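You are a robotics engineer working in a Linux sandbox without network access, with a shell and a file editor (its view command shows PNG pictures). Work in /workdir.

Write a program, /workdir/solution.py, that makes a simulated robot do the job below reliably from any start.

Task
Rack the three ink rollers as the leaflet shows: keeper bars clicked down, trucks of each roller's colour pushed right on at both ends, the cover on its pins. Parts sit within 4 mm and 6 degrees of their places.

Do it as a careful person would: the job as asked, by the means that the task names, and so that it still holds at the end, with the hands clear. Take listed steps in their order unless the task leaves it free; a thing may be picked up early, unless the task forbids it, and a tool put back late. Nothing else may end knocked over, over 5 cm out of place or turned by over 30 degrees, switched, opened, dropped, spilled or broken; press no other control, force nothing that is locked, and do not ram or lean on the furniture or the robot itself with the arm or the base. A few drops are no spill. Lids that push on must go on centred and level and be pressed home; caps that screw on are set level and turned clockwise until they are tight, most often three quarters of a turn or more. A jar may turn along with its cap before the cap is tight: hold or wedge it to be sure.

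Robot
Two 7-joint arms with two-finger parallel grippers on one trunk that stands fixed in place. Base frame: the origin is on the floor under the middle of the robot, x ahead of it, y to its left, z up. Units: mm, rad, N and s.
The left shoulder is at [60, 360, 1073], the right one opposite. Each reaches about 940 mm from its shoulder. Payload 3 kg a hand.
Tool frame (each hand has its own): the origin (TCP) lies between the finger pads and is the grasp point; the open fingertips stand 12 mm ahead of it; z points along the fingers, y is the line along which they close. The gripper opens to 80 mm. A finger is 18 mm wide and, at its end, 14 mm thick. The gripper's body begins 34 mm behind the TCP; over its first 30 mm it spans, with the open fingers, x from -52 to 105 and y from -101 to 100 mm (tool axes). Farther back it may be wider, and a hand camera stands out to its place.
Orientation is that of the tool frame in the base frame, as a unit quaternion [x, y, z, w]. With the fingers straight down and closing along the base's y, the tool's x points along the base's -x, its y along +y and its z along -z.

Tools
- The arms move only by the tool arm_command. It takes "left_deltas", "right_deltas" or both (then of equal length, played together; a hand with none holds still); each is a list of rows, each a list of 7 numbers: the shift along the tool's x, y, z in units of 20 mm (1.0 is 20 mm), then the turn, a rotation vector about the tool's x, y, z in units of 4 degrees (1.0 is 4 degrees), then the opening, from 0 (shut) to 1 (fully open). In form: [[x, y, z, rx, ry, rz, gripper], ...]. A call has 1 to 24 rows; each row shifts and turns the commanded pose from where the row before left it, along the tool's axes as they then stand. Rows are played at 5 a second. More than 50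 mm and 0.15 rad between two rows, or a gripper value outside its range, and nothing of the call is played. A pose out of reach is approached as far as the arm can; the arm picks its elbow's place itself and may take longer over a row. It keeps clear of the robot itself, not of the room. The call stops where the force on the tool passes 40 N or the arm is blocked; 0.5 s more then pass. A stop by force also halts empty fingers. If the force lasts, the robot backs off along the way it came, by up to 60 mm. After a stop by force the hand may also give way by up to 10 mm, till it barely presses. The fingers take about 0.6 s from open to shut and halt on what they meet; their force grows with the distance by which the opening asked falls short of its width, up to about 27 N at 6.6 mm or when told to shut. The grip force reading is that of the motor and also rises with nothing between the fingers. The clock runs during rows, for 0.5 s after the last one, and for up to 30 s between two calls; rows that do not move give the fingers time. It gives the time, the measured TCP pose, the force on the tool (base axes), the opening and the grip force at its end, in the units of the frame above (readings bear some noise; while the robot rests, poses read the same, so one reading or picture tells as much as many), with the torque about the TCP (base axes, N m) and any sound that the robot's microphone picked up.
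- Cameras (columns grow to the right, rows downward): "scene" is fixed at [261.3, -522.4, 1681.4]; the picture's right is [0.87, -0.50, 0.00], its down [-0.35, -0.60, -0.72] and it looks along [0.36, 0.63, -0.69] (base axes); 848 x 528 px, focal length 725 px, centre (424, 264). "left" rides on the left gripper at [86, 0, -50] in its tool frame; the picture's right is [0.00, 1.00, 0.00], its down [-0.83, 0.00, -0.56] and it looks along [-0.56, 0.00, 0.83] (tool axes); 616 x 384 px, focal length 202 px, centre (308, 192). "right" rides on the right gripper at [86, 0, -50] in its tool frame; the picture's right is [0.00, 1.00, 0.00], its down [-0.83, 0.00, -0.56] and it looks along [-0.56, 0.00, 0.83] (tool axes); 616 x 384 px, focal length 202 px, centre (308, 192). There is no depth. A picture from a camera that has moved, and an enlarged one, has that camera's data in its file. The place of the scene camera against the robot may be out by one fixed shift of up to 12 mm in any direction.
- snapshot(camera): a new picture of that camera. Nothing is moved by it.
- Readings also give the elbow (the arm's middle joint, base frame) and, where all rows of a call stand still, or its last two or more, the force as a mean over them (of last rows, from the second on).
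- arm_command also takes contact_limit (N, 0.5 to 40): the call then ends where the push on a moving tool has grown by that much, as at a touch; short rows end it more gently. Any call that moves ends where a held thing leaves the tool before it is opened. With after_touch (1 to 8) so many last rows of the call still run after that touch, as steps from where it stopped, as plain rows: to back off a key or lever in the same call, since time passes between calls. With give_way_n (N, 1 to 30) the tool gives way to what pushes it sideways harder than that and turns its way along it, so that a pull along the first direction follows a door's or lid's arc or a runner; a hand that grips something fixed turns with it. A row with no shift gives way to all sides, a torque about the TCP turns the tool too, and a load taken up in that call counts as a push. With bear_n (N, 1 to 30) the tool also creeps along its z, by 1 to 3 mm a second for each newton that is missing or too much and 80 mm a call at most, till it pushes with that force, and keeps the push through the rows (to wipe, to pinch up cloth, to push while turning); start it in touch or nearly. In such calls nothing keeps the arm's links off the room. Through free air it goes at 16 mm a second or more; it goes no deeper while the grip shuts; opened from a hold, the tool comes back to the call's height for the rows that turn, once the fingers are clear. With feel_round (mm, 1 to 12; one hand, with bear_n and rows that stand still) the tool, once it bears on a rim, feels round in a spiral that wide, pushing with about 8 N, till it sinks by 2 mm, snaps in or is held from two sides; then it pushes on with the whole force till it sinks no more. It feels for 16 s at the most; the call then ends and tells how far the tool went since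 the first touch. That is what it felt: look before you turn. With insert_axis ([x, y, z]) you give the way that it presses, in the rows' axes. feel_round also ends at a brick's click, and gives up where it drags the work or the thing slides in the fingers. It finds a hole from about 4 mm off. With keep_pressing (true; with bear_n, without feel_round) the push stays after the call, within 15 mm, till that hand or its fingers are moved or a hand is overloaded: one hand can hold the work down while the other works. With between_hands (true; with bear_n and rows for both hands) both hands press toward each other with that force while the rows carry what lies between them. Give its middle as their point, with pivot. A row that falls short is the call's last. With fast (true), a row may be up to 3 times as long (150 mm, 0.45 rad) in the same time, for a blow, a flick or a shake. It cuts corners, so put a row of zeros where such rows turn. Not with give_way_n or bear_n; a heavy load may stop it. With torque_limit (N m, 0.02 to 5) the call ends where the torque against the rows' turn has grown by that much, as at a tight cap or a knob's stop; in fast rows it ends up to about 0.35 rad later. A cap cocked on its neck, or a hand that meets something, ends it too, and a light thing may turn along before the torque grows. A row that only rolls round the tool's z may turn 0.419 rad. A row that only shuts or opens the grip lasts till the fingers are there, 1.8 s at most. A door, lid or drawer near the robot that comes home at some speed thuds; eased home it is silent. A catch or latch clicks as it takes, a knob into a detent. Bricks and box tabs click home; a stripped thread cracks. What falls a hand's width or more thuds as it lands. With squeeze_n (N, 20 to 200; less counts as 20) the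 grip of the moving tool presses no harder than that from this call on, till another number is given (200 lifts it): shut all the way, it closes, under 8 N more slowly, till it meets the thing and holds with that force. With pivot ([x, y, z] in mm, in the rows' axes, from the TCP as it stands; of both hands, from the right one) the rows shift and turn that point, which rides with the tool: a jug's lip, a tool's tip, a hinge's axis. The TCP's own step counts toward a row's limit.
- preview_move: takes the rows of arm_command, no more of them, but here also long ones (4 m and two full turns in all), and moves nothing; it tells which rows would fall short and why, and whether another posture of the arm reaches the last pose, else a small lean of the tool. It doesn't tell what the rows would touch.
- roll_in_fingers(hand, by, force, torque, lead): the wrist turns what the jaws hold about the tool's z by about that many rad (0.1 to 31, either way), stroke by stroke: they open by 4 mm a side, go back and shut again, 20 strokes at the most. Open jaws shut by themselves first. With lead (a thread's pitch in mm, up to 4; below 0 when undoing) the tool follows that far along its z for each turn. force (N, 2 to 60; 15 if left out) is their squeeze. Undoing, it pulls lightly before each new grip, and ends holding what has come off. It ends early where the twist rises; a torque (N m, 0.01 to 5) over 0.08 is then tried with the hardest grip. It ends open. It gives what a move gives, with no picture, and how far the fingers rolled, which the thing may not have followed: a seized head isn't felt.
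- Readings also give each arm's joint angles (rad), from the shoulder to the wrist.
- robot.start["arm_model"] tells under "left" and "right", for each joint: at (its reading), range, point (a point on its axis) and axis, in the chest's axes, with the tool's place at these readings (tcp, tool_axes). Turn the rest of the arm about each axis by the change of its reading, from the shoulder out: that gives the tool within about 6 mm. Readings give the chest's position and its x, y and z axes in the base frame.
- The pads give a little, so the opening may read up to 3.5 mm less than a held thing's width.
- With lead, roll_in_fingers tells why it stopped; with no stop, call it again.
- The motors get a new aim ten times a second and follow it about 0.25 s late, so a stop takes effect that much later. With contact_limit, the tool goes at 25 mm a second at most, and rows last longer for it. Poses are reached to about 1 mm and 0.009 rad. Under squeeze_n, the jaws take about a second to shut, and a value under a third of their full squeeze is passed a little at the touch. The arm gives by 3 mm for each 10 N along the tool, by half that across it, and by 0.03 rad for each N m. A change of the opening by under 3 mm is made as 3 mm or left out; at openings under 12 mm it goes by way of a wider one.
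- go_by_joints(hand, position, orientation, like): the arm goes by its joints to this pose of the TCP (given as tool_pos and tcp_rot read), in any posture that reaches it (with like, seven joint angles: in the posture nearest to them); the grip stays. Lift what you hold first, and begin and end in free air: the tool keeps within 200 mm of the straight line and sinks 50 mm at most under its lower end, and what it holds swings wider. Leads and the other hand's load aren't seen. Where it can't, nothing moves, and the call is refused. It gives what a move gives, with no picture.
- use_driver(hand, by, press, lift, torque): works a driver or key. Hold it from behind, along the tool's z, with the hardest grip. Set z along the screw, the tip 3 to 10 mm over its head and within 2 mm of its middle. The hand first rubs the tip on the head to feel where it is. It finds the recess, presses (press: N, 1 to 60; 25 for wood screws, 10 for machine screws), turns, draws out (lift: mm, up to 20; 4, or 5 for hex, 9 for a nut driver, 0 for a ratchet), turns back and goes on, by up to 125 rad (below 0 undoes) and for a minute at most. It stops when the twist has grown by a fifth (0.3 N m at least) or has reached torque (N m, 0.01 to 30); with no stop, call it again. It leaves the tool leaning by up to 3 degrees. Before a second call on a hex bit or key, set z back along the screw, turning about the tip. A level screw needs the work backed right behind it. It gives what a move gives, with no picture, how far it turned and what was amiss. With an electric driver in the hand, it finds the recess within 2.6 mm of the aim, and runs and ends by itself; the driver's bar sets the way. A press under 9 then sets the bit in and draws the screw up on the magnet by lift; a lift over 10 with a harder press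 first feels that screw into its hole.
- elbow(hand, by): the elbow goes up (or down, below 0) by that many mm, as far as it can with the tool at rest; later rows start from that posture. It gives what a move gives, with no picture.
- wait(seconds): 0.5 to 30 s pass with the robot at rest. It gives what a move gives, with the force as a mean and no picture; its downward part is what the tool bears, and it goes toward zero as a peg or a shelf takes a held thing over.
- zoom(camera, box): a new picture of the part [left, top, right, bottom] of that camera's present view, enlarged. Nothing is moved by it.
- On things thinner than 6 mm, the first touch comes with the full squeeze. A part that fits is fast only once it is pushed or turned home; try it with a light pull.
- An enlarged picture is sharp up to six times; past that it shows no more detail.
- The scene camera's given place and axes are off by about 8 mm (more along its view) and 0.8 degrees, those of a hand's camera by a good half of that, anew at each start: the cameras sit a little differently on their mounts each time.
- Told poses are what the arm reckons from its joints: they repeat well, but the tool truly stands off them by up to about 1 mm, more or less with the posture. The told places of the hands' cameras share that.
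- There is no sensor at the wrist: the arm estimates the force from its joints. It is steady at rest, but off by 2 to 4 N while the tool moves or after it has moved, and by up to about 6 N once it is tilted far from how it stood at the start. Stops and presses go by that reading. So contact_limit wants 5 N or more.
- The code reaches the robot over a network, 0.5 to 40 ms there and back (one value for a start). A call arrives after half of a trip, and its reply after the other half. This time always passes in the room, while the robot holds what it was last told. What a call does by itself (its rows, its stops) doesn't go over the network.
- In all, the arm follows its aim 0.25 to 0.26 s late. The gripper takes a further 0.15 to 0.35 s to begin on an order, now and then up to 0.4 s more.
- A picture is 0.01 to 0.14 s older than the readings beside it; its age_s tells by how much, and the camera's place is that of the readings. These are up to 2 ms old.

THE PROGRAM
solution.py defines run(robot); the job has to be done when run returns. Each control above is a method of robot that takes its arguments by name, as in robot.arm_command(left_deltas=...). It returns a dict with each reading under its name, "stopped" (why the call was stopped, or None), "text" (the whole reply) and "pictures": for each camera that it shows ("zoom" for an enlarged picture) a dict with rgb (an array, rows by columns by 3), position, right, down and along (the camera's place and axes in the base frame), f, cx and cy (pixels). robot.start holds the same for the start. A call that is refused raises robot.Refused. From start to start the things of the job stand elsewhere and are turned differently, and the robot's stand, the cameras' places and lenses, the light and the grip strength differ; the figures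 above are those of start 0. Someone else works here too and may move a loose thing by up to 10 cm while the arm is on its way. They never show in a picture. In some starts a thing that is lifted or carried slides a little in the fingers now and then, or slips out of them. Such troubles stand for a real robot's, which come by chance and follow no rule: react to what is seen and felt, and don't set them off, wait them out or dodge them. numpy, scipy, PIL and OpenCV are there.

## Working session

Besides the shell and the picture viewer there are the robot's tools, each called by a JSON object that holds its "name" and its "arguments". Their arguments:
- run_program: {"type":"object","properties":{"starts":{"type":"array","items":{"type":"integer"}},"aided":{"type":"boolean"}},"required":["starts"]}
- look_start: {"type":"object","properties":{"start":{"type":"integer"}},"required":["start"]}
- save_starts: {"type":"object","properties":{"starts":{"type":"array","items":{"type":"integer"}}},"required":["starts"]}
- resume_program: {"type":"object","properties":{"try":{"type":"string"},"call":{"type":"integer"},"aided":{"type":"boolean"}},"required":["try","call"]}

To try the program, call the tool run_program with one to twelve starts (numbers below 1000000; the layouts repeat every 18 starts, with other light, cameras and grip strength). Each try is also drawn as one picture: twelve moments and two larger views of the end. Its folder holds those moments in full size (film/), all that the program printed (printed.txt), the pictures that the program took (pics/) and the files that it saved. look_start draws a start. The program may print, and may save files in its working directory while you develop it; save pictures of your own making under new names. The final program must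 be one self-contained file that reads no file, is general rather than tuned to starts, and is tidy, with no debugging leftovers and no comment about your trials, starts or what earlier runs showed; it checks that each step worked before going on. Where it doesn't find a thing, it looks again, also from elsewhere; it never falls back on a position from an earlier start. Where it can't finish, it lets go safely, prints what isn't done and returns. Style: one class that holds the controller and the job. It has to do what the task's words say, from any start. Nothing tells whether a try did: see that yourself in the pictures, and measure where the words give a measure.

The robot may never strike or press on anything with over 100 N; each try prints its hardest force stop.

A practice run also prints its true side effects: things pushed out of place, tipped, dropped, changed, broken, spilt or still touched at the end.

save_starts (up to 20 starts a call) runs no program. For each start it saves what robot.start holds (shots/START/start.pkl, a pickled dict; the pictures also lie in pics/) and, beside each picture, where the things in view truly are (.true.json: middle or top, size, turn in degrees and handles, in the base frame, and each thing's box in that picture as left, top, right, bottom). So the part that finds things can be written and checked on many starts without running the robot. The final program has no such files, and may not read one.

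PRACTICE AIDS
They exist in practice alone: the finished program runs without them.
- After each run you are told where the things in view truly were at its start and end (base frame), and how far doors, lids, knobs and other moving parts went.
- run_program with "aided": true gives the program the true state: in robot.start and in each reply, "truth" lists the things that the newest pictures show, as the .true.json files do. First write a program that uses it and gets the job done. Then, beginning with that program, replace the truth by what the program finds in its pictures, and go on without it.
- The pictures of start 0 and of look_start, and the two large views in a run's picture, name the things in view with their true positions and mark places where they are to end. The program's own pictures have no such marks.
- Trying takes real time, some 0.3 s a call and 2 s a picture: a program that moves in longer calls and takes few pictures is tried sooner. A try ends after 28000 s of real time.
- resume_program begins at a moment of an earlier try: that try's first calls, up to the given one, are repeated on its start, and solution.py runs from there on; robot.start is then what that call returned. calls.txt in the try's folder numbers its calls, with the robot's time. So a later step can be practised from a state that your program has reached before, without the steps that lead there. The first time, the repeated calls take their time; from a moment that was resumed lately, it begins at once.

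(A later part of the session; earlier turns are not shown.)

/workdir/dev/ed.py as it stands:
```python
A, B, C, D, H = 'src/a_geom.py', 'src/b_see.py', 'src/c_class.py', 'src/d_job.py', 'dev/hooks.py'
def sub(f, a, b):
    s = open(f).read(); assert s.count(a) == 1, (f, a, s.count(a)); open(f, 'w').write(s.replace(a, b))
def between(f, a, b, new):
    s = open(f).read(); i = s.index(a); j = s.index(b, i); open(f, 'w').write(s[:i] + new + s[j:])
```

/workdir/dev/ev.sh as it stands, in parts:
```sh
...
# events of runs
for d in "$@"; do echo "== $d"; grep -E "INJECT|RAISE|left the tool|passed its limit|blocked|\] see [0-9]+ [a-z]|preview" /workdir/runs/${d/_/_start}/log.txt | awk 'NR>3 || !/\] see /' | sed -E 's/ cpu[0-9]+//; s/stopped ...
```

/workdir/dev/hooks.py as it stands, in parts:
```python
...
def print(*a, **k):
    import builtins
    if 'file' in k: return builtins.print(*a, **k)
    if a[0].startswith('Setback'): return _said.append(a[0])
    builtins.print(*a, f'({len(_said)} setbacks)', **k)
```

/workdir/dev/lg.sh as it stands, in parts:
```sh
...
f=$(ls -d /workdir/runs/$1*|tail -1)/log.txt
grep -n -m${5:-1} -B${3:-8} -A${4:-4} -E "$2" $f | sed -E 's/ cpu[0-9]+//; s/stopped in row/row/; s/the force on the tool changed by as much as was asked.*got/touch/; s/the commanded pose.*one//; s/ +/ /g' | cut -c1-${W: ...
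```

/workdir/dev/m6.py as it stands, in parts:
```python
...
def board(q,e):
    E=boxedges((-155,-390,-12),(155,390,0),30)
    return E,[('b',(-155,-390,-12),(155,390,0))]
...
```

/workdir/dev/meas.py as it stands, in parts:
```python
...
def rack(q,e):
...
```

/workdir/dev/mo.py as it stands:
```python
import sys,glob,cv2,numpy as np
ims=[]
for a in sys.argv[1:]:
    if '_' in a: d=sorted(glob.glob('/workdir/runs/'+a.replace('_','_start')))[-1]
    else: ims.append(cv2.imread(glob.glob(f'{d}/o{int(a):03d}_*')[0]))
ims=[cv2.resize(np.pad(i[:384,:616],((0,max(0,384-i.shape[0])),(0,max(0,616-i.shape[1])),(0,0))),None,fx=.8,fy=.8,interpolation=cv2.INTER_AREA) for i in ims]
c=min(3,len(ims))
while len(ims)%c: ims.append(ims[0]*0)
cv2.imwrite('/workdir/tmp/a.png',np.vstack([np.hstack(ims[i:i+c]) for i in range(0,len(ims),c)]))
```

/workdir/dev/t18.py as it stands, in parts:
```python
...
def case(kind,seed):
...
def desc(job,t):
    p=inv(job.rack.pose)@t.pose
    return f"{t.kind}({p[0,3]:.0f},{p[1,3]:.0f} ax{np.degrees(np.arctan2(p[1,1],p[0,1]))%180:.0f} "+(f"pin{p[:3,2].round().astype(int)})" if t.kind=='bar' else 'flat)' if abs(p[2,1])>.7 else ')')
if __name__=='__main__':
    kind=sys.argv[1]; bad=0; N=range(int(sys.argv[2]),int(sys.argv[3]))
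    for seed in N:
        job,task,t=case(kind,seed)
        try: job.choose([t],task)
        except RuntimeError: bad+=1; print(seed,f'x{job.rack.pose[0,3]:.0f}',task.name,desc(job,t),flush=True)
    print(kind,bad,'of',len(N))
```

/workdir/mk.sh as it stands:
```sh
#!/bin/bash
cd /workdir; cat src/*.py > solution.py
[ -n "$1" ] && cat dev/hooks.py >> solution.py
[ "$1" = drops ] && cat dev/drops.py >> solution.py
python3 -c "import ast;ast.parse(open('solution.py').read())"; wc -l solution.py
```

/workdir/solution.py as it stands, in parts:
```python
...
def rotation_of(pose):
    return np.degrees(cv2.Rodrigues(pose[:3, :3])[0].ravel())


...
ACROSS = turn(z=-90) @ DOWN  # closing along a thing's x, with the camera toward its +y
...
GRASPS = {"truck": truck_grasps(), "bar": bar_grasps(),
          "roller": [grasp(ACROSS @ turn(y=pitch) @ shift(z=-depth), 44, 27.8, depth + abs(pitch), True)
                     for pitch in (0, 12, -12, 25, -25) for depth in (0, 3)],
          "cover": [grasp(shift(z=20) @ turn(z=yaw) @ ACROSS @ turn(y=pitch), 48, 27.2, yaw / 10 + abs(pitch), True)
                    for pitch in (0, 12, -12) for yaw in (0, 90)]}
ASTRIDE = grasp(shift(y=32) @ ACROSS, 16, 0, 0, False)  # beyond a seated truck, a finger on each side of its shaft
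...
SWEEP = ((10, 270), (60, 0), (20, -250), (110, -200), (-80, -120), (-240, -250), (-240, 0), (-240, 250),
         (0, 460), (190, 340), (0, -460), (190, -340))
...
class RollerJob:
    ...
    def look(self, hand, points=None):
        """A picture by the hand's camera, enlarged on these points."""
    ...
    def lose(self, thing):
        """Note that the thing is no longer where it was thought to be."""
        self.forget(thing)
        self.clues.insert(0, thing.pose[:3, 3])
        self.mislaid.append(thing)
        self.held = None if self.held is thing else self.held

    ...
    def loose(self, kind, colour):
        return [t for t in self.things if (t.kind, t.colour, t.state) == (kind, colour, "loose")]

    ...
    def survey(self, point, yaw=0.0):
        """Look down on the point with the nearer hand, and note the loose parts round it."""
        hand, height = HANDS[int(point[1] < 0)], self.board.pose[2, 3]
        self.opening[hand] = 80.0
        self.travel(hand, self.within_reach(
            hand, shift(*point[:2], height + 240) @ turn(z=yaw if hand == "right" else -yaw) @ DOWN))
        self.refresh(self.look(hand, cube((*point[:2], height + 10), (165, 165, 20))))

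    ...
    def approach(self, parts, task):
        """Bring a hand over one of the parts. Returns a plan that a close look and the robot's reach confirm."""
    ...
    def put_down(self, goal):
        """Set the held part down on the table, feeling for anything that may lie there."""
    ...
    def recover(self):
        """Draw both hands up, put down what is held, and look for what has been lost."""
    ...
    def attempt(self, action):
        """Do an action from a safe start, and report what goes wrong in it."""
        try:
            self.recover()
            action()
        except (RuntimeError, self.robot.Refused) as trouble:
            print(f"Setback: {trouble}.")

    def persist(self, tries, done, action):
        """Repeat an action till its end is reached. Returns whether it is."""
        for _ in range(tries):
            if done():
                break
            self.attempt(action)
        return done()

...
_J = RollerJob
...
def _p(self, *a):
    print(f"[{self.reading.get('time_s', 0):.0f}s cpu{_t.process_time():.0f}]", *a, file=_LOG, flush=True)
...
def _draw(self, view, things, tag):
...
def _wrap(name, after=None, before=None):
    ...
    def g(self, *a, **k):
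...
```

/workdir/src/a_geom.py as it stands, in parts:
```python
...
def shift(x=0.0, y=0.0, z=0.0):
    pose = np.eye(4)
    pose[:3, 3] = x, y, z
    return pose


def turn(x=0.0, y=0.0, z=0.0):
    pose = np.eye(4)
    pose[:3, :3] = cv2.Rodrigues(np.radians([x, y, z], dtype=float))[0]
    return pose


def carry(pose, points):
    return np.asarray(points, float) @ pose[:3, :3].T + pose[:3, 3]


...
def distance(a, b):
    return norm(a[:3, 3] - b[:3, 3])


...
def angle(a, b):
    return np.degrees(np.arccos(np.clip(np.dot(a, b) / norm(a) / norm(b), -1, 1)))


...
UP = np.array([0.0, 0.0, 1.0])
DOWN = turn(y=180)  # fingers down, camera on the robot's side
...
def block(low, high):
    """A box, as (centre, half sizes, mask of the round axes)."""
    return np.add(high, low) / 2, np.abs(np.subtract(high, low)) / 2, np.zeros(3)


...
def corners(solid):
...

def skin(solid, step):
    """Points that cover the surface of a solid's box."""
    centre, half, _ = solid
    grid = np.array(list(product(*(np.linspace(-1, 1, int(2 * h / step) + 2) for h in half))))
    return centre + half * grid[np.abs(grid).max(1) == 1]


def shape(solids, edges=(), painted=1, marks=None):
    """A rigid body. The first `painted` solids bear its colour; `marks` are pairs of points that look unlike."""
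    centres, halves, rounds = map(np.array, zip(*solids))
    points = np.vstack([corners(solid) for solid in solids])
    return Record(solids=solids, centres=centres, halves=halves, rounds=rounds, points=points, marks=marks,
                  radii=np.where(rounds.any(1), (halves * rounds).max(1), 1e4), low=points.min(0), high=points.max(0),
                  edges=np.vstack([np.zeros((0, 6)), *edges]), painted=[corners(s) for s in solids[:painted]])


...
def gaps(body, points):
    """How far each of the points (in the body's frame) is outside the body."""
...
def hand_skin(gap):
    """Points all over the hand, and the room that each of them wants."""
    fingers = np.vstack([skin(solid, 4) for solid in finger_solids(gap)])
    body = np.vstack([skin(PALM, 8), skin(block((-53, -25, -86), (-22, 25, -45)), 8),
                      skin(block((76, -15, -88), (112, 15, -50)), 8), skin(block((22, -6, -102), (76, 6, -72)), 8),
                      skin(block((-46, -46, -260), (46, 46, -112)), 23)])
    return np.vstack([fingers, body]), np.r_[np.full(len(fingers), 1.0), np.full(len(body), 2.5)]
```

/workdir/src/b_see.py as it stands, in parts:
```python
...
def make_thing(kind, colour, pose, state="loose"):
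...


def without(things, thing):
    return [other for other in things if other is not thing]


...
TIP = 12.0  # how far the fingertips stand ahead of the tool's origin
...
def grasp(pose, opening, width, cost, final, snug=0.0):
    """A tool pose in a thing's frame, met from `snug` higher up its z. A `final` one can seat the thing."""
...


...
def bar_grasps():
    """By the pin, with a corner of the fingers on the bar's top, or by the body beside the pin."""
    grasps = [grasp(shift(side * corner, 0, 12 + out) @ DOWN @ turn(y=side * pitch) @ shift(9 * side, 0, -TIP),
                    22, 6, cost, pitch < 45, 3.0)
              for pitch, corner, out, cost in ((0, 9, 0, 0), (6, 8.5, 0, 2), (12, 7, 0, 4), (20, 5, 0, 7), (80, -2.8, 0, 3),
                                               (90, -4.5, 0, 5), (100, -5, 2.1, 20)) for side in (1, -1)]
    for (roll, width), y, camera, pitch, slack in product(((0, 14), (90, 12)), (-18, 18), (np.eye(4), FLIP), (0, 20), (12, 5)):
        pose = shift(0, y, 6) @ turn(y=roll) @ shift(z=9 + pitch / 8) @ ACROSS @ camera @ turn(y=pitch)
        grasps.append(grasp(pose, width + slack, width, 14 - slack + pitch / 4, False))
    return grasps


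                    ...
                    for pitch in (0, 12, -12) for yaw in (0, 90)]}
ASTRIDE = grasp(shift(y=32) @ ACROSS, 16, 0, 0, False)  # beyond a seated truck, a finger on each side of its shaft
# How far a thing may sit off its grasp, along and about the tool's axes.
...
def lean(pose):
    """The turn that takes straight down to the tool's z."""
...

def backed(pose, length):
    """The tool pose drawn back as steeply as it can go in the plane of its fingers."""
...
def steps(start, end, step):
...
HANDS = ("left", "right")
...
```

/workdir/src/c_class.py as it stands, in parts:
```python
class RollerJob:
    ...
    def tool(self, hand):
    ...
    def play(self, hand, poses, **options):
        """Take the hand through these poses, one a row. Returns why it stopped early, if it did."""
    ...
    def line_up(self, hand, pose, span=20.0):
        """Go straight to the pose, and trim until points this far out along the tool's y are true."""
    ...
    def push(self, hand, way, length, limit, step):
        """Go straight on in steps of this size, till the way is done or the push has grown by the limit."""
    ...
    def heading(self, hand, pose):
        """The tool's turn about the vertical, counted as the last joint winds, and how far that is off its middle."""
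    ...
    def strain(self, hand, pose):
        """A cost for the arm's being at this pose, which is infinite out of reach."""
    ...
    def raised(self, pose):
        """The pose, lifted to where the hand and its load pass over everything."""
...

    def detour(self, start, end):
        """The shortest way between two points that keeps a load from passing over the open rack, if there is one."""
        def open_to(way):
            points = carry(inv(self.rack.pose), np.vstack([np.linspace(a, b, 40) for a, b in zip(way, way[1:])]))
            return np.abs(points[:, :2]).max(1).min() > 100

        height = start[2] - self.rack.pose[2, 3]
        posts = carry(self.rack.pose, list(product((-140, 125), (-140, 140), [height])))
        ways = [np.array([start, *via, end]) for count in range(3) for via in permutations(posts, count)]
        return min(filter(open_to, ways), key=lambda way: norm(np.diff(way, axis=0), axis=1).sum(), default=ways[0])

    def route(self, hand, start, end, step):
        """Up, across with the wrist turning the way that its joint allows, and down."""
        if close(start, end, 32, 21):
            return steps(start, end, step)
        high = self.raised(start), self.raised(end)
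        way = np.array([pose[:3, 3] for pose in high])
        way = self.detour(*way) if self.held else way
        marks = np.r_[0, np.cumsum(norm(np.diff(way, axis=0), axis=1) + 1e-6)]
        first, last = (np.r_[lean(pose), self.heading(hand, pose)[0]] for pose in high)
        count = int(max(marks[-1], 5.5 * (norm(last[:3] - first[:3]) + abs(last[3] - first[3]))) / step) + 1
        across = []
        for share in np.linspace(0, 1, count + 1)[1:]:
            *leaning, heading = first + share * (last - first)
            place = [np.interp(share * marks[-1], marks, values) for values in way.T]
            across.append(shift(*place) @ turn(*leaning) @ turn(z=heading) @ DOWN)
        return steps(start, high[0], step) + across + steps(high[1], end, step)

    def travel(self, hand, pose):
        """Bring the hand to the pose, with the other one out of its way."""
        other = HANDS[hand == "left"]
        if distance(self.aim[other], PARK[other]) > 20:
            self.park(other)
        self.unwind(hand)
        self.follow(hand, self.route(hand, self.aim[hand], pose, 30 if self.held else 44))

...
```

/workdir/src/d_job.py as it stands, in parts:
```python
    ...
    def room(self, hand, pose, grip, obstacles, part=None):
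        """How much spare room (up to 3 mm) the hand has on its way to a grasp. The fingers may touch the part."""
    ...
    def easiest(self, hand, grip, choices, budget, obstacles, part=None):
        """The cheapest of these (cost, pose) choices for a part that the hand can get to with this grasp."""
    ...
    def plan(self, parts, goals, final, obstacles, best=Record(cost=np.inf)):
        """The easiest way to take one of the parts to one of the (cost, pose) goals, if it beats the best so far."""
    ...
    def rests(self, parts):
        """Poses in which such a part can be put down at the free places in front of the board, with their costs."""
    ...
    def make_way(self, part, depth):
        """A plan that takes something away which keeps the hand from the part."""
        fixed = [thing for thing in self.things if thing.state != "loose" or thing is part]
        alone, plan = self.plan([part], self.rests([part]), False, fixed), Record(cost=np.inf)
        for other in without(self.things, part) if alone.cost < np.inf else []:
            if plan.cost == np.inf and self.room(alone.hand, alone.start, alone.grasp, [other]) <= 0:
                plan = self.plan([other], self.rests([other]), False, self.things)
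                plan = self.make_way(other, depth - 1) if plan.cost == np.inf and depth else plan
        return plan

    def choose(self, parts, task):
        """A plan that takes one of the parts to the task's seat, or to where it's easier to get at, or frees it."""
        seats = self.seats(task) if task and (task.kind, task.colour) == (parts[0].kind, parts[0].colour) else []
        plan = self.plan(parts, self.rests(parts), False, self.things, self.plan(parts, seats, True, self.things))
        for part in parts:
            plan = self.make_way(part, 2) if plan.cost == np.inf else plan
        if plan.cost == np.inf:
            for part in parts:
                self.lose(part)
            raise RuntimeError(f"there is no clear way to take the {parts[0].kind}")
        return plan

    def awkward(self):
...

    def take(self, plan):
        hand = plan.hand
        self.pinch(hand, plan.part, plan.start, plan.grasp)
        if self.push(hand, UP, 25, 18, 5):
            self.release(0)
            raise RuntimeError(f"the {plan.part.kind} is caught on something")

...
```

```bash
cd /workdir; export OMP_NUM_THREADS=1; cat > /tmp/e.py <<'E'
exec(open('dev/ed.py').read())
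sub(B,'''ASTRIDE = ''','''# Shut fingertips on a level top, flat or with their lower edge.
PRESSES = [grasp(DOWN @ turn(y=pitch) @ shift(9 * np.sign(pitch), 0, -TIP), 0, 0, abs(pitch) / 5, False)
           for pitch in (0, 15, -15, 30, -30, 45, -45)]
ASTRIDE = ''')
sub(B,'''def without(things, thing):''','''def clearance(things, points, most):
    """How near the points come to any of the things, if that is less than the most."""
    for thing in things:
        local = carry(inv(thing.pose), points)
        near = np.maximum(thing.body.low - local, local - thing.body.high).max(1) < most
        most = gaps(thing.body, local[near]).min(initial=most)
    return most


def without(things, thing):''')
sub(C,'''    def detour(self''','''    def skimming(self, pose):
        """The pose, lifted only so far that the hand and its load are well clear: what slips then hasn't far to fall."""
        part, high = self.held, self.raised(pose)
        load = carry(part.grip, skin(block(part.body.low, part.body.high), 15))
        points = np.vstack([hand_skin(part.width)[0][::5], load])
        pose = shift(z=max(0.0, self.board.pose[2, 3] + 55 - carry(pose, points)[:, 2].min())) @ pose
        while pose[2, 3] < high[2, 3] and clearance(without(self.things, part), carry(pose, points), 20) < 20:
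            pose = shift(z=8) @ pose
        return pose

    def detour(self''')
between(C,'''        high = self.raised(start), self.raised(end)''','''    def travel(''','''        way = np.array([start[:3, 3], end[:3, 3]])
        way = self.detour(*way) if self.held else way
        marks = np.r_[0, np.cumsum(norm(np.diff(way, axis=0), axis=1) + 1e-6)]
        first, last = (np.r_[lean(pose), self.heading(hand, pose)[0]] for pose in (start, end))
        count = int(max(marks[-1], 5.5 * (norm(last[:3] - first[:3]) + abs(last[3] - first[3]))) / step) + 1
        across = []
        for share in np.linspace(0, 1, count + 1):
            *leaning, heading = first + share * (last - first)
            place = [np.interp(share * marks[-1], marks, values) for values in way.T]
            pose = shift(*place) @ turn(*leaning) @ turn(z=heading) @ DOWN
            across.append(self.skimming(pose) if self.held else self.raised(pose))
        heights = maximum_filter1d([pose[2, 3] for pose in across], 3)
        across = [shift(z=height - pose[2, 3]) @ pose for pose, height in zip(across, heights)]
        return [pose for leg in zip([start] + across, across + [end]) for pose in steps(*leg, 1.1 * step)]

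''')
sub(C,'''        height = start[2] - self.rack.pose[2, 3]
        posts = carry(self.rack.pose, list(product((-140, 125), (-140, 140), [height])))''','''        posts = carry(self.rack.pose, list(product((-140, 125), (-140, 140), [start[2] - self.rack.pose[2, 3]])))''')
between(D,'''        for other in without(self.things, part) if''','''                plan = self.plan([other]''','''        for other in without(self.things, part) if alone.cost < np.inf else []:
            if plan.cost == np.inf and other.state == "loose" and self.room(alone.hand, alone.start, alone.grasp, [other]) <= 0:
''')
sub(D,'''    def choose(self''','''    def plan_pull(self, part):
        """A hand, a tool pose on the part's top and a way along which it can be drawn from what stands round it."""
        others, edges = without(self.things, part), carry(part.pose, part.body.edges[:, :3])
        tall = [thing for thing in others if thing.state != "loose" and thing is not self.board]
        core = carry(part.pose @ shift(y=22 * (part.kind == "bar" and part.pose[2, 2] > 0.7)), corners(part.body.solids[0]))
        top, axis = np.r_[core.mean(0)[:2], core[:, 2].max()], np.degrees(np.arctan2(*part.pose[1::-1, 1]))
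        ways = [turn(z=axis + yaw)[:3, 0] * length for length in (25, 50, 80, 120)
                for yaw in range(0, 360, 180 if part.kind == "roller" else 30)]
        contact = clearance(others, edges, 0) - 1

        def gain(way):
            return clearance(tall, [top + way], 110) - clearance(tall, [top], 110) - norm(way) / 5 - way[0] / 10

        for way in sorted((way for way in ways if gain(way) > 0), key=gain, reverse=True):
            if clearance(others, np.vstack([edges + share * way for share in np.linspace(0, 1, 25)]), 0) > contact:
                passing = [make_thing(t.kind, t.colour, shift(*-share * way) @ t.pose) for t in tall for share in (0.5, 1)]
                for press, hand in product(PRESSES, HANDS):
                    choices = [(0, shift(*top) @ turn(z=axis + yaw)) for yaw in range(0, 360, 30)]
                    pose = self.easiest(hand, press, choices, 40, self.things + passing, part)[1]
                    if pose is not None:
                        return hand, pose @ press.pose, way
        return None

    def choose(self''')
sub(D,'''        if plan.cost == np.inf:
            for part in parts:
''','''        if plan.cost == np.inf:
            pull = next(filter(None, map(self.plan_pull, parts)), None)
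            if pull:
                self.pull(*pull)
            for part in parts:
''')
sub(D,'''    def take(self''','''    def pull(self, hand, tool, way):
        """Bear on a part with the shut fingertips at this pose, and draw it along."""
        self.opening[hand] = 0.0
        self.travel(hand, backed(tool, 50))
        self.line_up(hand, backed(tool, 12))
        if self.push(hand, tool[:3, 3] - backed(tool, 1)[:3, 3], 20, 6, 1) and distance(self.tool(hand), tool) < 5:
            self.play(hand, steps(self.aim[hand], shift(*way) @ self.aim[hand], 5), bear_n=5,
                      insert_axis=(-tool[2, :3]).tolist())
        self.aim[hand] = self.tool(hand)
        self.play(hand, steps(self.aim[hand], backed(self.aim[hand], 12), 2))

    def take(self''')
E
python3 /tmp/e.py; python3 - <<'E'
s=open('dev/t18.py').read()
s=s[:s.index("if __name__=='__main__':\n    kind")]+'''if __name__=='__main__':
    kind=sys.argv[1]; bad=0; N=eval(sys.argv[2])
    for seed in N:
        job,task,t=case(kind,seed); out=[]
        def pull(h,tool,way): t.pose=shift(*way)@t.pose; out.append(f'{h} tilt{angle(-UP,tool[:3,2]):.0f} {way[:2].round()}')
        job.pull=pull; d=desc(job,t); ok=False; t0=time.time()
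        for k in range(3):
            try: job.choose([t],task); ok=True; break
            except RuntimeError:
                job.things.append(t); job.clues=[]
                if len(out)<=k: break
        bad+=not ok
        if out or not ok: print(seed,'ok' if ok else 'BAD',f'x{job.rack.pose[0,3]:.0f}',task.name,d,*out,round(time.time()-t0),flush=True)
    print(kind,bad,'of',len(N))
'''
open('dev/t18.py','w').write(s)
E
(timeout 550 python3 dev/t18.py roller 'range(70)') > tmp/r1.txt 2>&1 & (timeout 280 python3 dev/t18.py bar '[3,4,9,11,27,30,35,41,55,61,83,95]';  timeout 280 python3 dev/t18.py truck '[4,5,32,38,67,114]') > tmp/r2.txt 2>&1; wait; cat tmp/r1.txt tmp/r2.txt
```

```text
5 BAD x602 the blue roller roller(80,-138 ax13 ) left tilt0 [-24.  -6.] 1
6 BAD x602 the red roller roller(-156,-31 ax93 ) 0
8 ok x602 the blue roller roller(-73,150 ax178 ) left tilt0 [-120.    3.] 1
9 BAD x602 the red roller roller(57,144 ax176 ) 0
18 ok x602 the blue roller roller(-162,66 ax91 ) left tilt0 [ -2. 120.] 0
19 ok x602 the red roller roller(-9,144 ax168 ) left tilt0 [-117.   26.] 1
20 BAD x602 the blue roller roller(151,163 ax29 ) 0
24 ok x602 the red roller roller(11,-152 ax10 ) left tilt0 [-118.  -20.] 1
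25 BAD x602 the red roller roller(-153,22 ax86 ) 0
29 BAD x602 the blue roller roller(70,-163 ax3 ) 1
40 ok x602 the red roller roller(-66,-134 ax172 ) left tilt0 [-119.   17.] 1
42 ok x652 the black roller roller(-16,-142 ax7 ) left tilt0 [-119.  -15.] 1
45 BAD x602 the blue roller roller(-4,162 ax6 ) left tilt0 [50.  5.] 1
46 BAD x602 the red roller roller(69,143 ax1 ) 0
48 ok x602 the black roller roller(-165,-83 ax86 ) left tilt0 [ -6. -80.] 0
55 BAD x602 the blue roller roller(104,232 ax87 ) 0
56 BAD x652 the red roller roller(14,173 ax8 ) 0
57 ok x602 the black roller roller(194,186 ax97 ) left tilt0 [-15. 119.] 0
61 ok x602 the red roller roller(89,109 ax171 ) left tilt0 [-119.   19.] left tilt0 [-119.   19.] 2
63 ok x652 the red roller roller(-164,37 ax105 ) left tilt0 [-31. 116.] 0
roller 10 of 70
3 ok x602 the left keeper bar bar(-2,148 ax165 pin[ 0 -1  0]) left tilt15 [-116.   32.] 1
4 ok x602 the right keeper bar bar(-24,156 ax18 pin[ 0 -1  0]) left tilt15 [-8. 24.] 0
9 ok x602 the right keeper bar bar(58,150 ax176 pin[ 0 -1  0]) left tilt15 [-42.  28.] 0
11 ok x602 the left keeper bar bar(-134,-80 ax85 pin[1 0 0]) left tilt15 [-80.   7.] 1
27 ok x602 the right keeper bar bar(-134,-107 ax86 pin[1 0 0]) left tilt0 [-80.   5.] 1
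30 BAD x602 the left keeper bar bar(189,-57 ax93 pin[1 0 0]) 0
35 BAD x652 the left keeper bar bar(204,232 ax90 pin[1 0 0]) left tilt15 [-0. 80.] 0
41 ok x602 the right keeper bar bar(-68,-136 ax12 pin[0 1 0]) left tilt15 [-117.  -24.] 1
55 ok x602 the right keeper bar bar(222,-224 ax94 pin[-1  0  0]) right tilt15 [   7. -120.] 0
61 ok x602 the left keeper bar bar(88,103 ax171 pin[0 1 0]) left tilt30 [-29.  75.] 0
83 BAD x602 the left keeper bar bar(69,-100 ax179 pin[0 0 1]) 3
95 ok x602 the right keeper bar bar(-90,140 ax26 pin[ 0 -1  0]) left tilt15 [-120.    9.] 1
bar 3 of 12
4 ok x602 the right blue truck truck(229,-218 ax129 flat) right tilt45 [  18. -119.] 1
5 BAD x602 the left black truck truck(17,-111 ax109 flat) 4
32 BAD x602 the right blue truck truck(227,243 ax152 flat) left tilt15 [-63. 102.] 2
38 ok x602 the left red truck truck(111,70 ax66 ) left tilt15 [-12. 119.] 1
67 BAD x602 the right black truck truck(16,-105 ax125 ) 3
114 BAD x602 the right blue truck truck(-21,106 ax129 ) 3
truck 4 of 6
```

```bash
cd /workdir; for f in runs/0{0,1}*/log.txt runs/02[014]*/log.txt; do awk -v f=$f '/pinched/{p=$1} /left the tool/{t=$1; r=$0; sub(/.*in row/,"row",r); sub(/\(.*/,"",r); getline; l=$0; sub(/.*lose/,"",l); getline; m=$0; sub(/.*RAISE/,"",m); print f,p,t,r,l,m}' $f; done 2>/dev/null | cut -c6-170 | sed 's/log.txt//'
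```

```text
016_start18/ [119s [121s row 24   brass bar [443.2 529.8 784.4]  put_down the bar slipped out of the fingers
016_start18/ [417s [417s row 5   brass bar [444.6 529.8 760.7]  advance the bar slipped out of the fingers
018_start54/ [233s [241s row 4   blue roller [708.2 210.4 836.7]  advance the roller slipped out of the fingers
018_start54/ [820s [820s row 5   black cover [643.7 -69.5 786.6]  advance the cover slipped out of the fingers
021_start57/ [169s [170s row 4   black roller [647.  434.3 870.6]  travel the roller slipped out of the fingers
021_start60/ [214s [215s row 5   brass bar [725.7 164.7 868.5]  travel the bar slipped out of the fingers
021_start60/ [606s [608s row 12   blue truck [657.3  31.5 880.9]  travel the truck slipped out of the fingers
024_start101/ [94s [96s row 4   brass bar [719.2 227.1 866. ]  travel the bar slipped out of the fingers
024_start95/ [442s [443s row 13   black truck [572.3  13.  894.7]  travel the truck slipped out of the fingers
024_start96/ [209s [211s row 11   blue roller [651.2 368.3 894.8]  travel the roller slipped out of the fingers
024_start97/ [201s [202s row 5   blue roller [695.2 538.2 893.3]  travel the roller slipped out of the fingers
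024_start97/ [343s [343s row 5   black truck [826.3 -64.9 791.4]  advance the truck slipped out of the fingers
024_start97/ [506s [508s row 4   blue truck [ 774.9 -114.5  878.5]  travel the truck slipped out of the fingers
024_start97/ [616s [616s row 3  [619s cpu56] RAISE advance the truck is caught on something [620s cpu56] plan black truck right final cost 14.7 g3 [803.5   4.
```

```bash
cd /workdir; export OMP_NUM_THREADS=1; cat > /tmp/e.py <<'E'
exec(open('dev/ed.py').read())
between(D,'    def plan_pull(','    def choose(self','''    def fingertips(self, part, way, length):
        """A way for shut fingertips to shove the part along: from behind it or else bearing on its top."""
        others, points = without(self.things, part), carry(part.pose, part.body.edges[:, :3])
        core, side = carry(part.pose, corners(part.body.solids[0])), np.cross(UP, way)
        middle, offsets = core.mean(0) * (1, 1, 0), points - core.mean(0)
        tail = middle + way * (offsets[np.abs(offsets @ side) < 16] @ way).min() + (points[:, 2].min() + 4) * UP
        top = middle + core[:, 2].max() * UP + 22 * part.pose[:3, 1] * (part.kind == "bar" and part.pose[2, 2] > 0.7)
        starts = [(tail - way * back + side * aside, length + back - 12, False)
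                  for back in (25, 60, 100, 140) for aside in (0, 7, -7)] + [(top, length, True)]
        heading = np.degrees(np.arctan2(way[1], way[0]))
        for (spot, stroke, on_top), tips, yaw, hand in product(starts, SHUT_TIPS, range(0, 360, 90), HANDS):
            pose = shift(*spot) @ turn(z=heading + yaw)
            tools = [shift(*way * step) @ pose @ tips.pose for step in np.linspace(0, stroke, 12)]
            if (max(self.strain(hand, tool) for tool in tools[::11]) < 20
                    and self.room(hand, pose, tips, self.things, part if on_top else None) > 0
                    and all(clearance(others, carry(tool, hand_skin(0)[0]), 1) > 0 for tool in tools)):
                return Record(hand=hand, tool=tools[0], stroke=way * stroke, on_top=on_top)
        return None

    def plan_shove(self, part):
        """The shortest shove that takes the part to where it can be grasped, if there is one."""
        others, points = without(self.things, part), carry(part.pose, part.body.edges[:, :3])
        axis = (part if part.kind in ("roller", "bar") else self.rack).pose[:3, 1] * (1, 1, 0)
        contact = clearance(others, points, 0) - 1
        for length, yaw in product((25, 50, 80, 110, 140), (90, 0, 180, 270)):
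            way = carry(turn(z=yaw), axis / norm(axis))
            moved = make_thing(part.kind, part.colour, shift(*way * (length - 10)) @ part.pose)
            if (clearance(others, np.vstack([points + way * step for step in range(0, length, 4)]), 0) > contact
                    and self.plan([moved], self.rests([part]), False, others + [moved]).cost < np.inf):
                shove = self.fingertips(part, way, length)
                if shove:
                    return shove
        return None

''')
between(D,'''            pull = next(''','''            for part in parts:
                self.lose''','''            shove = next(filter(None, map(self.plan_shove, parts)), None)
            if shove:
                self.shove(shove)
''')
between(D,'    def pull(self','    def take(self','''    def shove(self, plan):
        """Bring the shut fingertips behind a part or on to its top, move it along, and leave it."""
        hand, tool = plan.hand, plan.tool
        self.opening[hand] = 0.0
        self.travel(hand, backed(tool, 50))
        self.line_up(hand, backed(tool, 30))
        touch = self.push(hand, tool[:3, 3] - backed(tool, 1)[:3, 3], 30 + 8 * plan.on_top, 6, 1.5)
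        if bool(touch) == plan.on_top and distance(self.tool(hand), tool) < 5:
            stroke = steps(self.aim[hand], shift(*plan.stroke) @ self.aim[hand], 5)
            if plan.on_top:
                self.play(hand, stroke, bear_n=5, insert_axis=(-tool[2, :3]).tolist())
            else:
                self.play(hand, stroke, contact_limit=12)
                self.play(hand, steps(self.aim[hand], tool, 12))
        self.play(hand, steps(self.aim[hand], backed(self.aim[hand], 12), 2))

''')
sub(B,'''# Shut fingertips on a level top, flat or with their lower edge.
PRESSES = [grasp(DOWN @ turn(y=pitch) @ shift(9 * np.sign(pitch), 0, -TIP), 0, 0, abs(pitch) / 5, False)
           for pitch in (0, 15, -15, 30, -30, 45, -45)]
''','''# Shut fingertips at a point, with their ends or, if they lean, with their lower edge.
SHUT_TIPS = [grasp(DOWN @ turn(y=pitch) @ shift(9 * np.sign(pitch), 0, -TIP), 0, 0, 0, False)
             for pitch in (0, 15, -15, 30, -30, 45, -45)]
''')
sub(B,'product(((0, 14), (90, 12)), (-18, 18),','product(((0, 14), (90, 12)), (-18, 18, -50, 50),')
sub(B,'14 - slack + pitch / 4, False','12 - slack + pitch / 4 + abs(y) / 8, False')
sub('dev/t18.py',"""        def pull(h,tool,way): t.pose=shift(*way)@t.pose; out.append(f'{h} tilt{angle(-UP,tool[:3,2]):.0f} {way[:2].round()}')
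        job.pull=pull;""","""        ft=job.__class__.fingertips
        def tips(p,w,l): job.way=w*l; return ft(job,p,w,l)
        def pull(s): t.pose=shift(*job.way)@t.pose; out.append(f'{s.hand} top{s.on_top} tilt{angle(-UP,s.tool[:3,2]):.0f} {job.way[:2].round()} {norm(s.stroke):.0f}')
        job.shove=pull; job.fingertips=tips;""")
E
python3 /tmp/e.py; (timeout 550 python3 dev/t18.py roller 'range(70)') > tmp/r1.txt 2>&1 & (timeout 280 python3 dev/t18.py bar '[3,4,9,11,27,30,35,41,55,61,83,95]';  timeout 280 python3 dev/t18.py truck '[4,5,32,38,67,114]') > tmp/r2.txt 2>&1; wait; cat tmp/r1.txt tmp/r2.txt
```

```text
5 BAD x602 the blue roller roller(80,-138 ax13 ) 3
Traceback (most recent call last):
  File "/workdir/dev/t18.py", line 39, in <module>
    try: job.choose([t],task); ok=True; break
         ~~~~~~~~~~^^^^^^^^^^
  File "<string>", line 1278, in choose
  File "<string>", line 1266, in plan_shove
  File "/workdir/dev/t18.py", line 35, in tips
    def tips(p,w,l): job.way=w*l; return ft(job,p,w,l)
                                         ~~^^^^^^^^^^^
  File "<string>", line 1242, in fingertips
ValueError: zero-size array to reduction operation minimum which has no identity
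3 ok x602 the left keeper bar bar(-2,148 ax165 pin[ 0 -1  0]) left topFalse tilt30 [ 77. -21.] 93 1
4 ok x602 the right keeper bar bar(-24,156 ax18 pin[ 0 -1  0]) left topTrue tilt15 [-8. 24.] 25 1
30 ok x602 the left keeper bar bar(189,-57 ax93 pin[1 0 0]) left topFalse tilt30 [-1. 25.] 38 0
35 BAD x652 the left keeper bar bar(204,232 ax90 pin[1 0 0]) 1
55 ok x602 the right keeper bar bar(222,-224 ax94 pin[-1  0  0]) right topFalse tilt30 [  5. -80.] 93 1
83 BAD x602 the left keeper bar bar(69,-100 ax179 pin[0 0 1]) 7
bar 2 of 12
4 BAD x602 the right blue truck truck(229,-218 ax129 flat) right topTrue tilt15 [-25.   0.] 25 right topTrue tilt15 [25. -0.] 25 right topTrue tilt15 [-25.   0.] 25 4
5 ok x602 the left black truck truck(17,-111 ax109 flat) left topFalse tilt45 [50. -0.] 178 9
32 ok x602 the right blue truck truck(227,243 ax152 flat) left topTrue tilt30 [-25.   0.] 25 left topFalse tilt15 [  0. 140.] 153 8
38 ok x602 the left red truck truck(111,70 ax66 ) left topFalse tilt30 [ 0. 25.] 38 2
67 ok x602 the right black truck truck(16,-105 ax125 ) left topFalse tilt45 [80. -0.] 208 8
114 BAD x602 the right blue truck truck(-21,106 ax129 ) 9
truck 2 of 6
```

```bash
cd /workdir; export OMP_NUM_THREADS=1; cat > /tmp/e.py <<'E'
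exec(open('dev/ed.py').read())
between(A,'def skin(','def shape(','''def skin(solid, step):
    """Points that cover the surface of a solid."""
    centre, half, round_axes = solid
    grid = np.array(list(product(*(np.linspace(-1, 1, int(2 * h / step) + 2) for h in half))))
    grid = grid[np.abs(grid).max(1) == 1]
    return centre + half * grid / np.maximum(norm(grid * round_axes, axis=1, keepdims=True), 1) ** round_axes


def surface(body, pose, step=6):
    return carry(pose, np.vstack([skin(solid, step) for solid in body.solids]))


''')
s=open(D).read().replace('carry(part.pose, part.body.edges[:, :3])\n        core','surface(part.body, part.pose)\n        core').replace('carry(part.pose, part.body.edges[:, :3])\n        axis','surface(part.body, part.pose)\n        axis'); open(D,'w').write(s)
sub(C,'''        load = carry(part.grip, skin(block(part.body.low, part.body.high), 15))
        points = np.vstack([hand_skin(part.width)[0][::5], load])
''','''        points = np.vstack([hand_skin(part.width)[0][::5], surface(part.body, part.grip, 12)])
''')
E
python3 /tmp/e.py; (timeout 550 python3 dev/t18.py roller 'range(70)') > tmp/r1.txt 2>&1 & (timeout 280 python3 dev/t18.py bar 'range(100)';  timeout 280 python3 dev/t18.py truck '[4,5,32,38,67,114]') > tmp/r2.txt 2>&1; wait; cat tmp/r1.txt tmp/r2.txt
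```

```text
5 BAD x602 the blue roller roller(80,-138 ax13 ) 3
6 ok x602 the red roller roller(-156,-31 ax93 ) left topTrue tilt0 [-25.  -1.] 25 2
8 ok x602 the blue roller roller(-73,150 ax178 ) left topFalse tilt15 [-50.   1.] 63 1
9 BAD x602 the red roller roller(57,144 ax176 ) 2
18 ok x602 the blue roller roller(-162,66 ax91 ) left topFalse tilt30 [-25.  -0.] 38 1
19 ok x602 the red roller roller(-9,144 ax168 ) left topFalse tilt0 [-78.  17.] 93 2
20 ok x602 the blue roller roller(151,163 ax29 ) left topTrue tilt0 [22. 12.] 25 2
24 ok x602 the red roller roller(11,-152 ax10 ) left topFalse tilt0 [-138.  -23.] 153 3
25 ok x602 the red roller roller(-153,22 ax86 ) left topTrue tilt0 [-25.   2.] 25 2
29 ok x602 the blue roller roller(70,-163 ax3 ) right topFalse tilt0 [50.  3.] 63 2
40 ok x602 the red roller roller(-66,-134 ax172 ) left topFalse tilt15 [-49.   7.] 63 3
42 ok x652 the black roller roller(-16,-142 ax7 ) left topFalse tilt0 [-109.  -13.] 123 3
45 ok x602 the blue roller roller(-4,162 ax6 ) left topFalse tilt15 [-109.  -12.] 123 3
46 ok x602 the red roller roller(69,143 ax1 ) left topFalse tilt15 [50.  1.] 63 2
48 ok x602 the black roller roller(-165,-83 ax86 ) left topFalse tilt0 [ -2. -25.] 38 1
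55 ok x602 the blue roller roller(104,232 ax87 ) left topTrue tilt0 [-25.   1.] 25 2
56 ok x652 the red roller roller(14,173 ax8 ) left topTrue tilt0 [-139.  -19.] 140 2
57 ok x602 the black roller roller(194,186 ax97 ) left topFalse tilt30 [-10.  79.] 93 1
61 BAD x602 the red roller roller(89,109 ax171 ) 3
63 ok x652 the red roller roller(-164,37 ax105 ) left topFalse tilt30 [-24.  -7.] 38 1
roller 3 of 70
3 ok x602 the left keeper bar bar(-2,148 ax165 pin[ 0 -1  0]) left topFalse tilt30 [ 77. -21.] 93 1
4 ok x602 the right keeper bar bar(-24,156 ax18 pin[ 0 -1  0]) left topTrue tilt15 [-8. 24.] 25 1
30 ok x602 the left keeper bar bar(189,-57 ax93 pin[1 0 0]) left topFalse tilt30 [-1. 25.] 38 0
35 BAD x652 the left keeper bar bar(204,232 ax90 pin[1 0 0]) 1
55 ok x602 the right keeper bar bar(222,-224 ax94 pin[-1  0  0]) right topFalse tilt30 [  5. -80.] 93 1
83 BAD x602 the left keeper bar bar(69,-100 ax179 pin[0 0 1]) 7
bar 2 of 100
4 ok x602 the right blue truck truck(229,-218 ax129 flat) right topTrue tilt15 [ -0. -25.] 25 2
5 ok x602 the left black truck truck(17,-111 ax109 flat) left topFalse tilt45 [50. -0.] 178 10
32 ok x602 the right blue truck truck(227,243 ax152 flat) left topTrue tilt30 [ 0. 25.] 25 2
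38 ok x602 the left red truck truck(111,70 ax66 ) left topFalse tilt30 [ 0. 25.] 38 2
67 ok x602 the right black truck truck(16,-105 ax125 ) left topFalse tilt45 [80. -0.] 208 9
114 BAD x602 the right blue truck truck(-21,106 ax129 ) 10
truck 1 of 6
```

```bash
cd /workdir; cat > /tmp/e.py <<'E'
exec(open('dev/ed.py').read())
sub(B,'''                     for pitch in (0, 12, -12, 25, -25) for depth in (0, 3)],''','''                     for pitch in (0, 12, -12, 25, -25) for depth in (0, 3)]
          + [grasp(shift(y=y) @ ACROSS @ turn(y=pitch), 44, 27.8, 25 + abs(pitch), False)
             for y in (45, -45) for pitch in (0, 20, -20)],''')
open(H,'a').write('''_wrap('shove', before=lambda s, p: _p(s, 'SHOVE', p.hand, 'top' if p.on_top else 'behind', carry(inv(s.rack.pose), p.tool[:3, 3]), f"tilt {angle(-UP, p.tool[:3, 2]):.0f}", p.stroke))
''')
E
python3 /tmp/e.py; cat > dev/x2.py <<'E'

def _work(self):
    self.persist(3, lambda: self.tasks, self.get_ready)
    for x, y in SWEEP[2::-1]: self.attempt(lambda: self.survey(carry(self.board.pose, (x, y, 0))))
    def tr(kind, near):
        self.robot.snapshot(camera='scene'); c = [x for x in self.truth if x['name'].endswith(kind)]
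        x = min(c, key=lambda x: norm(np.array(x['centre']) - near)); return np.array(x['centre'])
    def far_grasp(kind, colour, keep):
        old = GRASPS[kind]; GRASPS[kind] = [g for g in old if keep(g)]
        try: plan = self.approach(self.loose(kind, colour), None)
        finally: GRASPS[kind] = old
        self.take(plan); self.travel(plan.hand, shift(z=50) @ plan.goal @ inv(self.held.grip))
        v = self.look(plan.hand); _draw(self, v, [self.held], 'far'); self.put_down(plan.goal); return plan.part
    def shove(part, way, length, top):
        way = np.array(way, float)
        import inspect
        old = self.room
        if top: self.room = lambda h, p, g, o, q=None: old(h, p, g, o, q) if q is not None else -9
        try: s = self.fingertips(part, way, length)
        finally: self.__dict__.pop('room', None)
        if not s: return _p(self, 'EXP none', part.kind)
        p0 = part.pose[:3, 3].copy(); self.shove(s); self.lose(part); self.recover()
        new = min(self.loose(part.kind, part.colour), key=lambda t: norm(t.pose[:3, 3] - p0 - way * length))
        _p(self, 'EXP', part.kind, s.on_top, way * length, '->', new.pose[:3, 3] - p0, rotation_of(new.pose @ inv(part.pose))); return new
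    def a():
        r = far_grasp('roller', 'blue', lambda g: not g.final)
        self.survey(r.pose[:3, 3]); r = self.loose('roller', 'blue')[0]
        ax = r.pose[:3, 1] * np.sign(r.pose[1, 1] + r.pose[0, 1]); sd = np.cross(ax, UP)
        r = shove(r, -ax, 60, False); r = shove(r, ax, 40, True); r = shove(r, -sd, 25, True); r = shove(r, -sd, 25, False)
    def b():
        r = far_grasp('bar', 'brass', lambda g: abs(g.pose[1, 3]) > 40)
        self.lose(r); self.recover(); r = min(self.loose('bar', 'brass'), key=lambda t: t.pose[0, 3])
        ax = r.pose[:3, 1] * np.sign(r.pose[1, 1] + r.pose[0, 1]); sd = np.cross(ax, UP)
        r = shove(r, -ax, 60, False); r = shove(r, -sd, 30, True); r = shove(r, sd, 25, False); r = shove(r, ax, 50, True)
    def c():
        t = max(self.loose('truck', 'blue'), key=lambda t: t.pose[1, 3])
        t = shove(t, (0, -1, 0), 25, False); t = shove(t, (-1, 0, 0), 25, True); t = shove(t, (-1, 0, 0), 80, False); t = shove(t, (0, -1, 0), 15, True)
    def d():
        t = self.loose('cover', 'black')[0]
        t = shove(t, (-1, 0, 0), 20, False); t = shove(t, (1, 0, 0), 20, True)
    for f in (a, b, c, d): self.attempt(f)
_J.work = _work
E
./mk.sh dev; cat dev/x2.py >> solution.py
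```

```text
1723 solution.py
```

{"name": "run_program", "arguments": {"starts": [110], "aided": true}}

```text
start 110: the program ran to its end; ended at 453 s after 188 calls; force stops 0; side effects: none; picture: runs/025_start110/film.png
truly, at the start (base frame, mm): black ink roller middle [697.0, 484.0, 773.0], turned 0.0 degrees; black roller truck middle [771.0, -15.0, 766.0], turned -90.0 degrees; black roller truck middle [824.0, -65.0, 766.0], turned -90.0 degrees; red ink roller middle [697.0, 424.0, 773.0], turned 0.0 degrees; red roller truck middle [771.0, -65.0, 766.0], turned -90.0 degrees; red roller truck middle [824.0, -115.0, 766.0], turned -90.0 degrees; blue ink roller middle [697.0, 544.0, 773.0], turned 0.0 degrees; blue roller truck middle [771.0, -115.0, 766.0], turned -90.0 degrees; blue roller truck middle [799.0, 87.0, 766.0], turned 175.0 degrees; dust cover middle [642.0, -70.0, 774.0], turned -90.0 degrees; keeper bar middle [782.0, 210.0, 762.0], turned 0.0 degrees; keeper bar middle [827.0, 210.0, 762.0], turned 0.0 degrees; roller rack middle [652.0, 210.0, 789.0], turned -90.0 degrees; roller board middle [697.0, 210.0, 757.0], turned -90.0 degrees
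truly, at the end (base frame, mm): black ink roller middle [697.0, 484.0, 773.0], turned 0.0 degrees; black roller truck middle [771.0, -15.0, 766.0], turned -90.0 degrees; black roller truck middle [824.0, -65.0, 766.0], turned -90.0 degrees; red ink roller middle [697.0, 424.0, 773.0], turned 0.0 degrees; red roller truck middle [771.0, -65.0, 766.0], turned -90.0 degrees; red roller truck middle [824.0, -115.0, 766.0], turned -90.0 degrees; blue ink roller middle [636.0, 550.0, 782.0], turned -8.0 degrees; blue roller truck middle [771.0, -115.0, 766.0], turned -90.0 degrees; blue roller truck middle [703.0, 48.0, 759.0], turned -10.0 degrees; dust cover middle [660.0, -70.0, 774.0], turned -90.0 degrees; keeper bar middle [446.0, 517.0, 750.0], turned -176.0 degrees; keeper bar middle [827.0, 210.0, 762.0], turned 0.0 degrees; roller rack middle [652.0, 210.0, 789.0], turned -90.0 degrees
Not done: the black roller, the red roller, the blue roller, the left keeper bar, the right keeper bar, the left black truck, the left red truck, the left blue truck, the right black truck, the right red truck, the right blue truck, the cover. (1 setbacks)
time 454 cpu 95 (1 setbacks)
```

```bash
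cd /workdir; sed -E 's/ cpu[0-9]+//; s/stopped in row/row/; s/the force on the tool changed by as much as was asked.*got/touch/; s/ +/ /g' runs/025_start110/log.txt | tail -n +8 | cut -c1-190; ls runs/025_start110 | grep far
```

```text
[69s] see 3 black roller [ 46.5 272.3 20.4] err[ 0.4 -1.3 -0.7]; red roller [ 46.1 212.6 21.1] err[ 0.2 -1. -0. ]; blue roller [ 46.7 332.2 20.3] err[ 0.5 -1.3 -0.8];
[69s] plan blue roller left stage cost 40.8 g3 [742.5 542.7 772.1] yaw -0 tilt 0 [442.4 483.4 753.9] yaw -90 tilt 0
[76s] see 4
[76s] plan blue roller left stage cost 41.3 g3 [742.7 542.7 772. ] yaw -0 tilt 0 [442.4 483.4 753.9] yaw -90 tilt 0
[89s] pinched 27.3
[90s] ! row 8 (left hand): the held thing left the tool; the commanded pose is now the measured one None
[92s] lose blue roller [588.4 544.9 820.7]
[92s] RAISE travel the roller slipped out of the fingers
[96s] see 5 blue roller [-10.5 339. 20.9] err[ 4.2 -0.7 -9.2];
[96s] plan brass bar left stage cost 24.2 g4 [782.4 258.6 766.4] yaw -90 tilt 0 [442.4 478.4 755. ] yaw 90 tilt 0
[102s] see 6
[102s] plan brass bar left stage cost 21.5 g4 [782.1 258.9 766.9] yaw -90 tilt 0 [442.4 478.4 755. ] yaw 90 tilt 0
[110s] pinched 13.7
[124s] ! row 12 (left hand): touch None
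[130s] put down
[130s] lose brass bar [441.9 527.8 740.1]
[135s] see 8 brass bar [-208.2 318.3 -12.4] err[ 0.6 0.1 -0. ];
[135s] SHOVE left behind [-207.7 431.3 3.2] tilt 0 [ -0.2 -73. 0.1]
[155s] lose brass bar [442.6 528.1 739.5]
[158s] see 9 brass bar [-209. 256.2 -12.4] err[ 0.9 -1. -0. ];
[158s] EXP bar False [ -0.1 -60. 0.1] -> [ -0.7 -62.1 0. ] [ 0.1 -0. -0.3]
[158s] SHOVE left top [-208.9 278.2 11.7] tilt 0 [-30. 0.1 -0. ]
[168s] ! row 22 (left hand): touch None
[177s] lose brass bar [441.9 466.1 739.5]
[182s] see 10 brass bar [-226.5 258.5 -12.3] err[0.4 0.3 0.1];
[182s] EXP bar True [-30. 0.1 -0. ] -> [-17.5 2.2 0.1] [-0. 0.1 2.8]
[182s] SHOVE left behind [-259.1 258.6 3.7] tilt 0 [38. -0.1 0. ]
[199s] lose brass bar [424.4 468.3 739.6]
[202s] see 11 brass bar [-204.2 258.7 -12.4] err[ 0.8 -0.4 -0. ];
[202s] EXP bar False [25. -0.1 0. ] -> [22.4 0.3 -0.1] [-0. -0. 0.9]
[202s] SHOVE left top [-205.4 280.7 11.6] tilt 0 [ 0.1 50. -0.1]
[217s] ! row 22 (left hand): touch None
[226s] lose brass bar [446.8 468.6 739.5]
[231s] see 12 brass bar [-203.6 306.6 -12.5] err[ 1.2 -0.5 -0.1];
[231s] EXP bar True [ 0.1 50. -0.1] -> [ 0.4 47.9 -0.1] [-0.2 -0. 0. ]
[231s] SHOVE left behind [147.3 -48.9 16. ] tilt 0 [ 0. -73. 0.]
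[258s] lose blue truck [798.9 87.5 765.6]
[266s] see 13 blue truck [ 147.3 -150. 13.9] err[ 0.2 -1.3 -0.2];
[266s] EXP truck False [ 0. -25. 0.] -> [ 0.3 -26.9 0.2] [ 0. -0.6 5.3]
[266s] SHOVE left top [ 152.9 -150. 41.8] tilt 15 [-25. 0. 0.]
[275s] ! row 24 (left hand): touch None
[284s] lose blue truck [799.2 60.7 765.8]
[292s] see 14 blue truck [ 130.6 -149.9 6.9] err[ 0.5 -1.3 -0.2];
[292s] EXP truck True [-25. 0. 0.] -> [-16.8 0. -7. ] [ 70.2 69.6 -68.4]
[292s] SHOVE left top [ 130.6 -149.9 26. ] tilt 0 [-80. 0. 0.]
[305s] ! row 24 (left hand): touch None
[316s] lose blue truck [782.5 60.7 758.8]
[321s] see 15 blue truck [ 51.4 -149.1 7.1] err[ 0.2 -0.6 -0. ];
[321s] EXP truck True [-80. 0. 0.] -> [-79.2 0.7 0.2] [1.1 0.6 0. ]
[321s] SHOVE left top [ 51.4 -149.1 26.1] tilt 0 [ 0. -15. 0.]
[327s] ! row 22 (left hand): touch None
[335s] lose blue truck [703.2 61.4 759. ]
[340s] see 16 blue truck [ 51. -163.6 6.9] err[-0. -1.2 -0.2];
[340s] EXP truck True [ 0. -15. 0.] -> [ -0.3 -14.6 -0.2] [-0.9 -0.8 -0. ]
[340s] SHOVE right behind [ 95. -280.7 26. ] tilt 0 [-33. 0. 0.]
[363s] lose black cover [642.2 -70.1 762.1]
[370s] see 17 black cover [ -9.8 -279.7 9.8] err[0.4 0.5 1.7];
[370s] EXP cover False [-20. 0. 0.] -> [ 0.2 0.7 -0.4] [ 0.3 -0.4 179.9]
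[370s] SHOVE left top [ -9.8 -279.8 49.8] tilt 0 [20. 0. 0.]
[407s] ! row 24 (left hand): touch None
[416s] lose black cover [642.4 -69.4 761.7]
[424s] see 18 black cover [ 8. -279.6 10.1] err[0.1 0.7 2. ];
[424s] EXP cover True [20. 0. 0.] -> [17.8 0.2 0.3] [-0.1 -0.2 0.1]
o007_far.jpg
s007_far.pkl
```

```bash
cd /workdir; python3 dev/mo.py 025_110 4 5 7; grep -n -E "^ *(3[0-9]|4[0-5])\b" runs/025_start110/calls.txt | cut -c1-200
```

```text
30:30 69.4 s zoom
31:31 75.8 s arm_command
32:32 75.8 s zoom
33:33 76.5 s preview_move
34:34 81.0 s arm_command
35:35 82.1 s arm_command
36:36 83.0 s arm_command
37:37 83.9 s arm_command
38:38 84.8 s arm_command
39:39 87.3 s arm_command
40:40 88.8 s arm_command
41:41 90.3 s arm_command
42:42 92.5 s arm_command
43:43 94.1 s arm_command
44:44 96.2 s arm_command
45:45 96.2 s zoom
```

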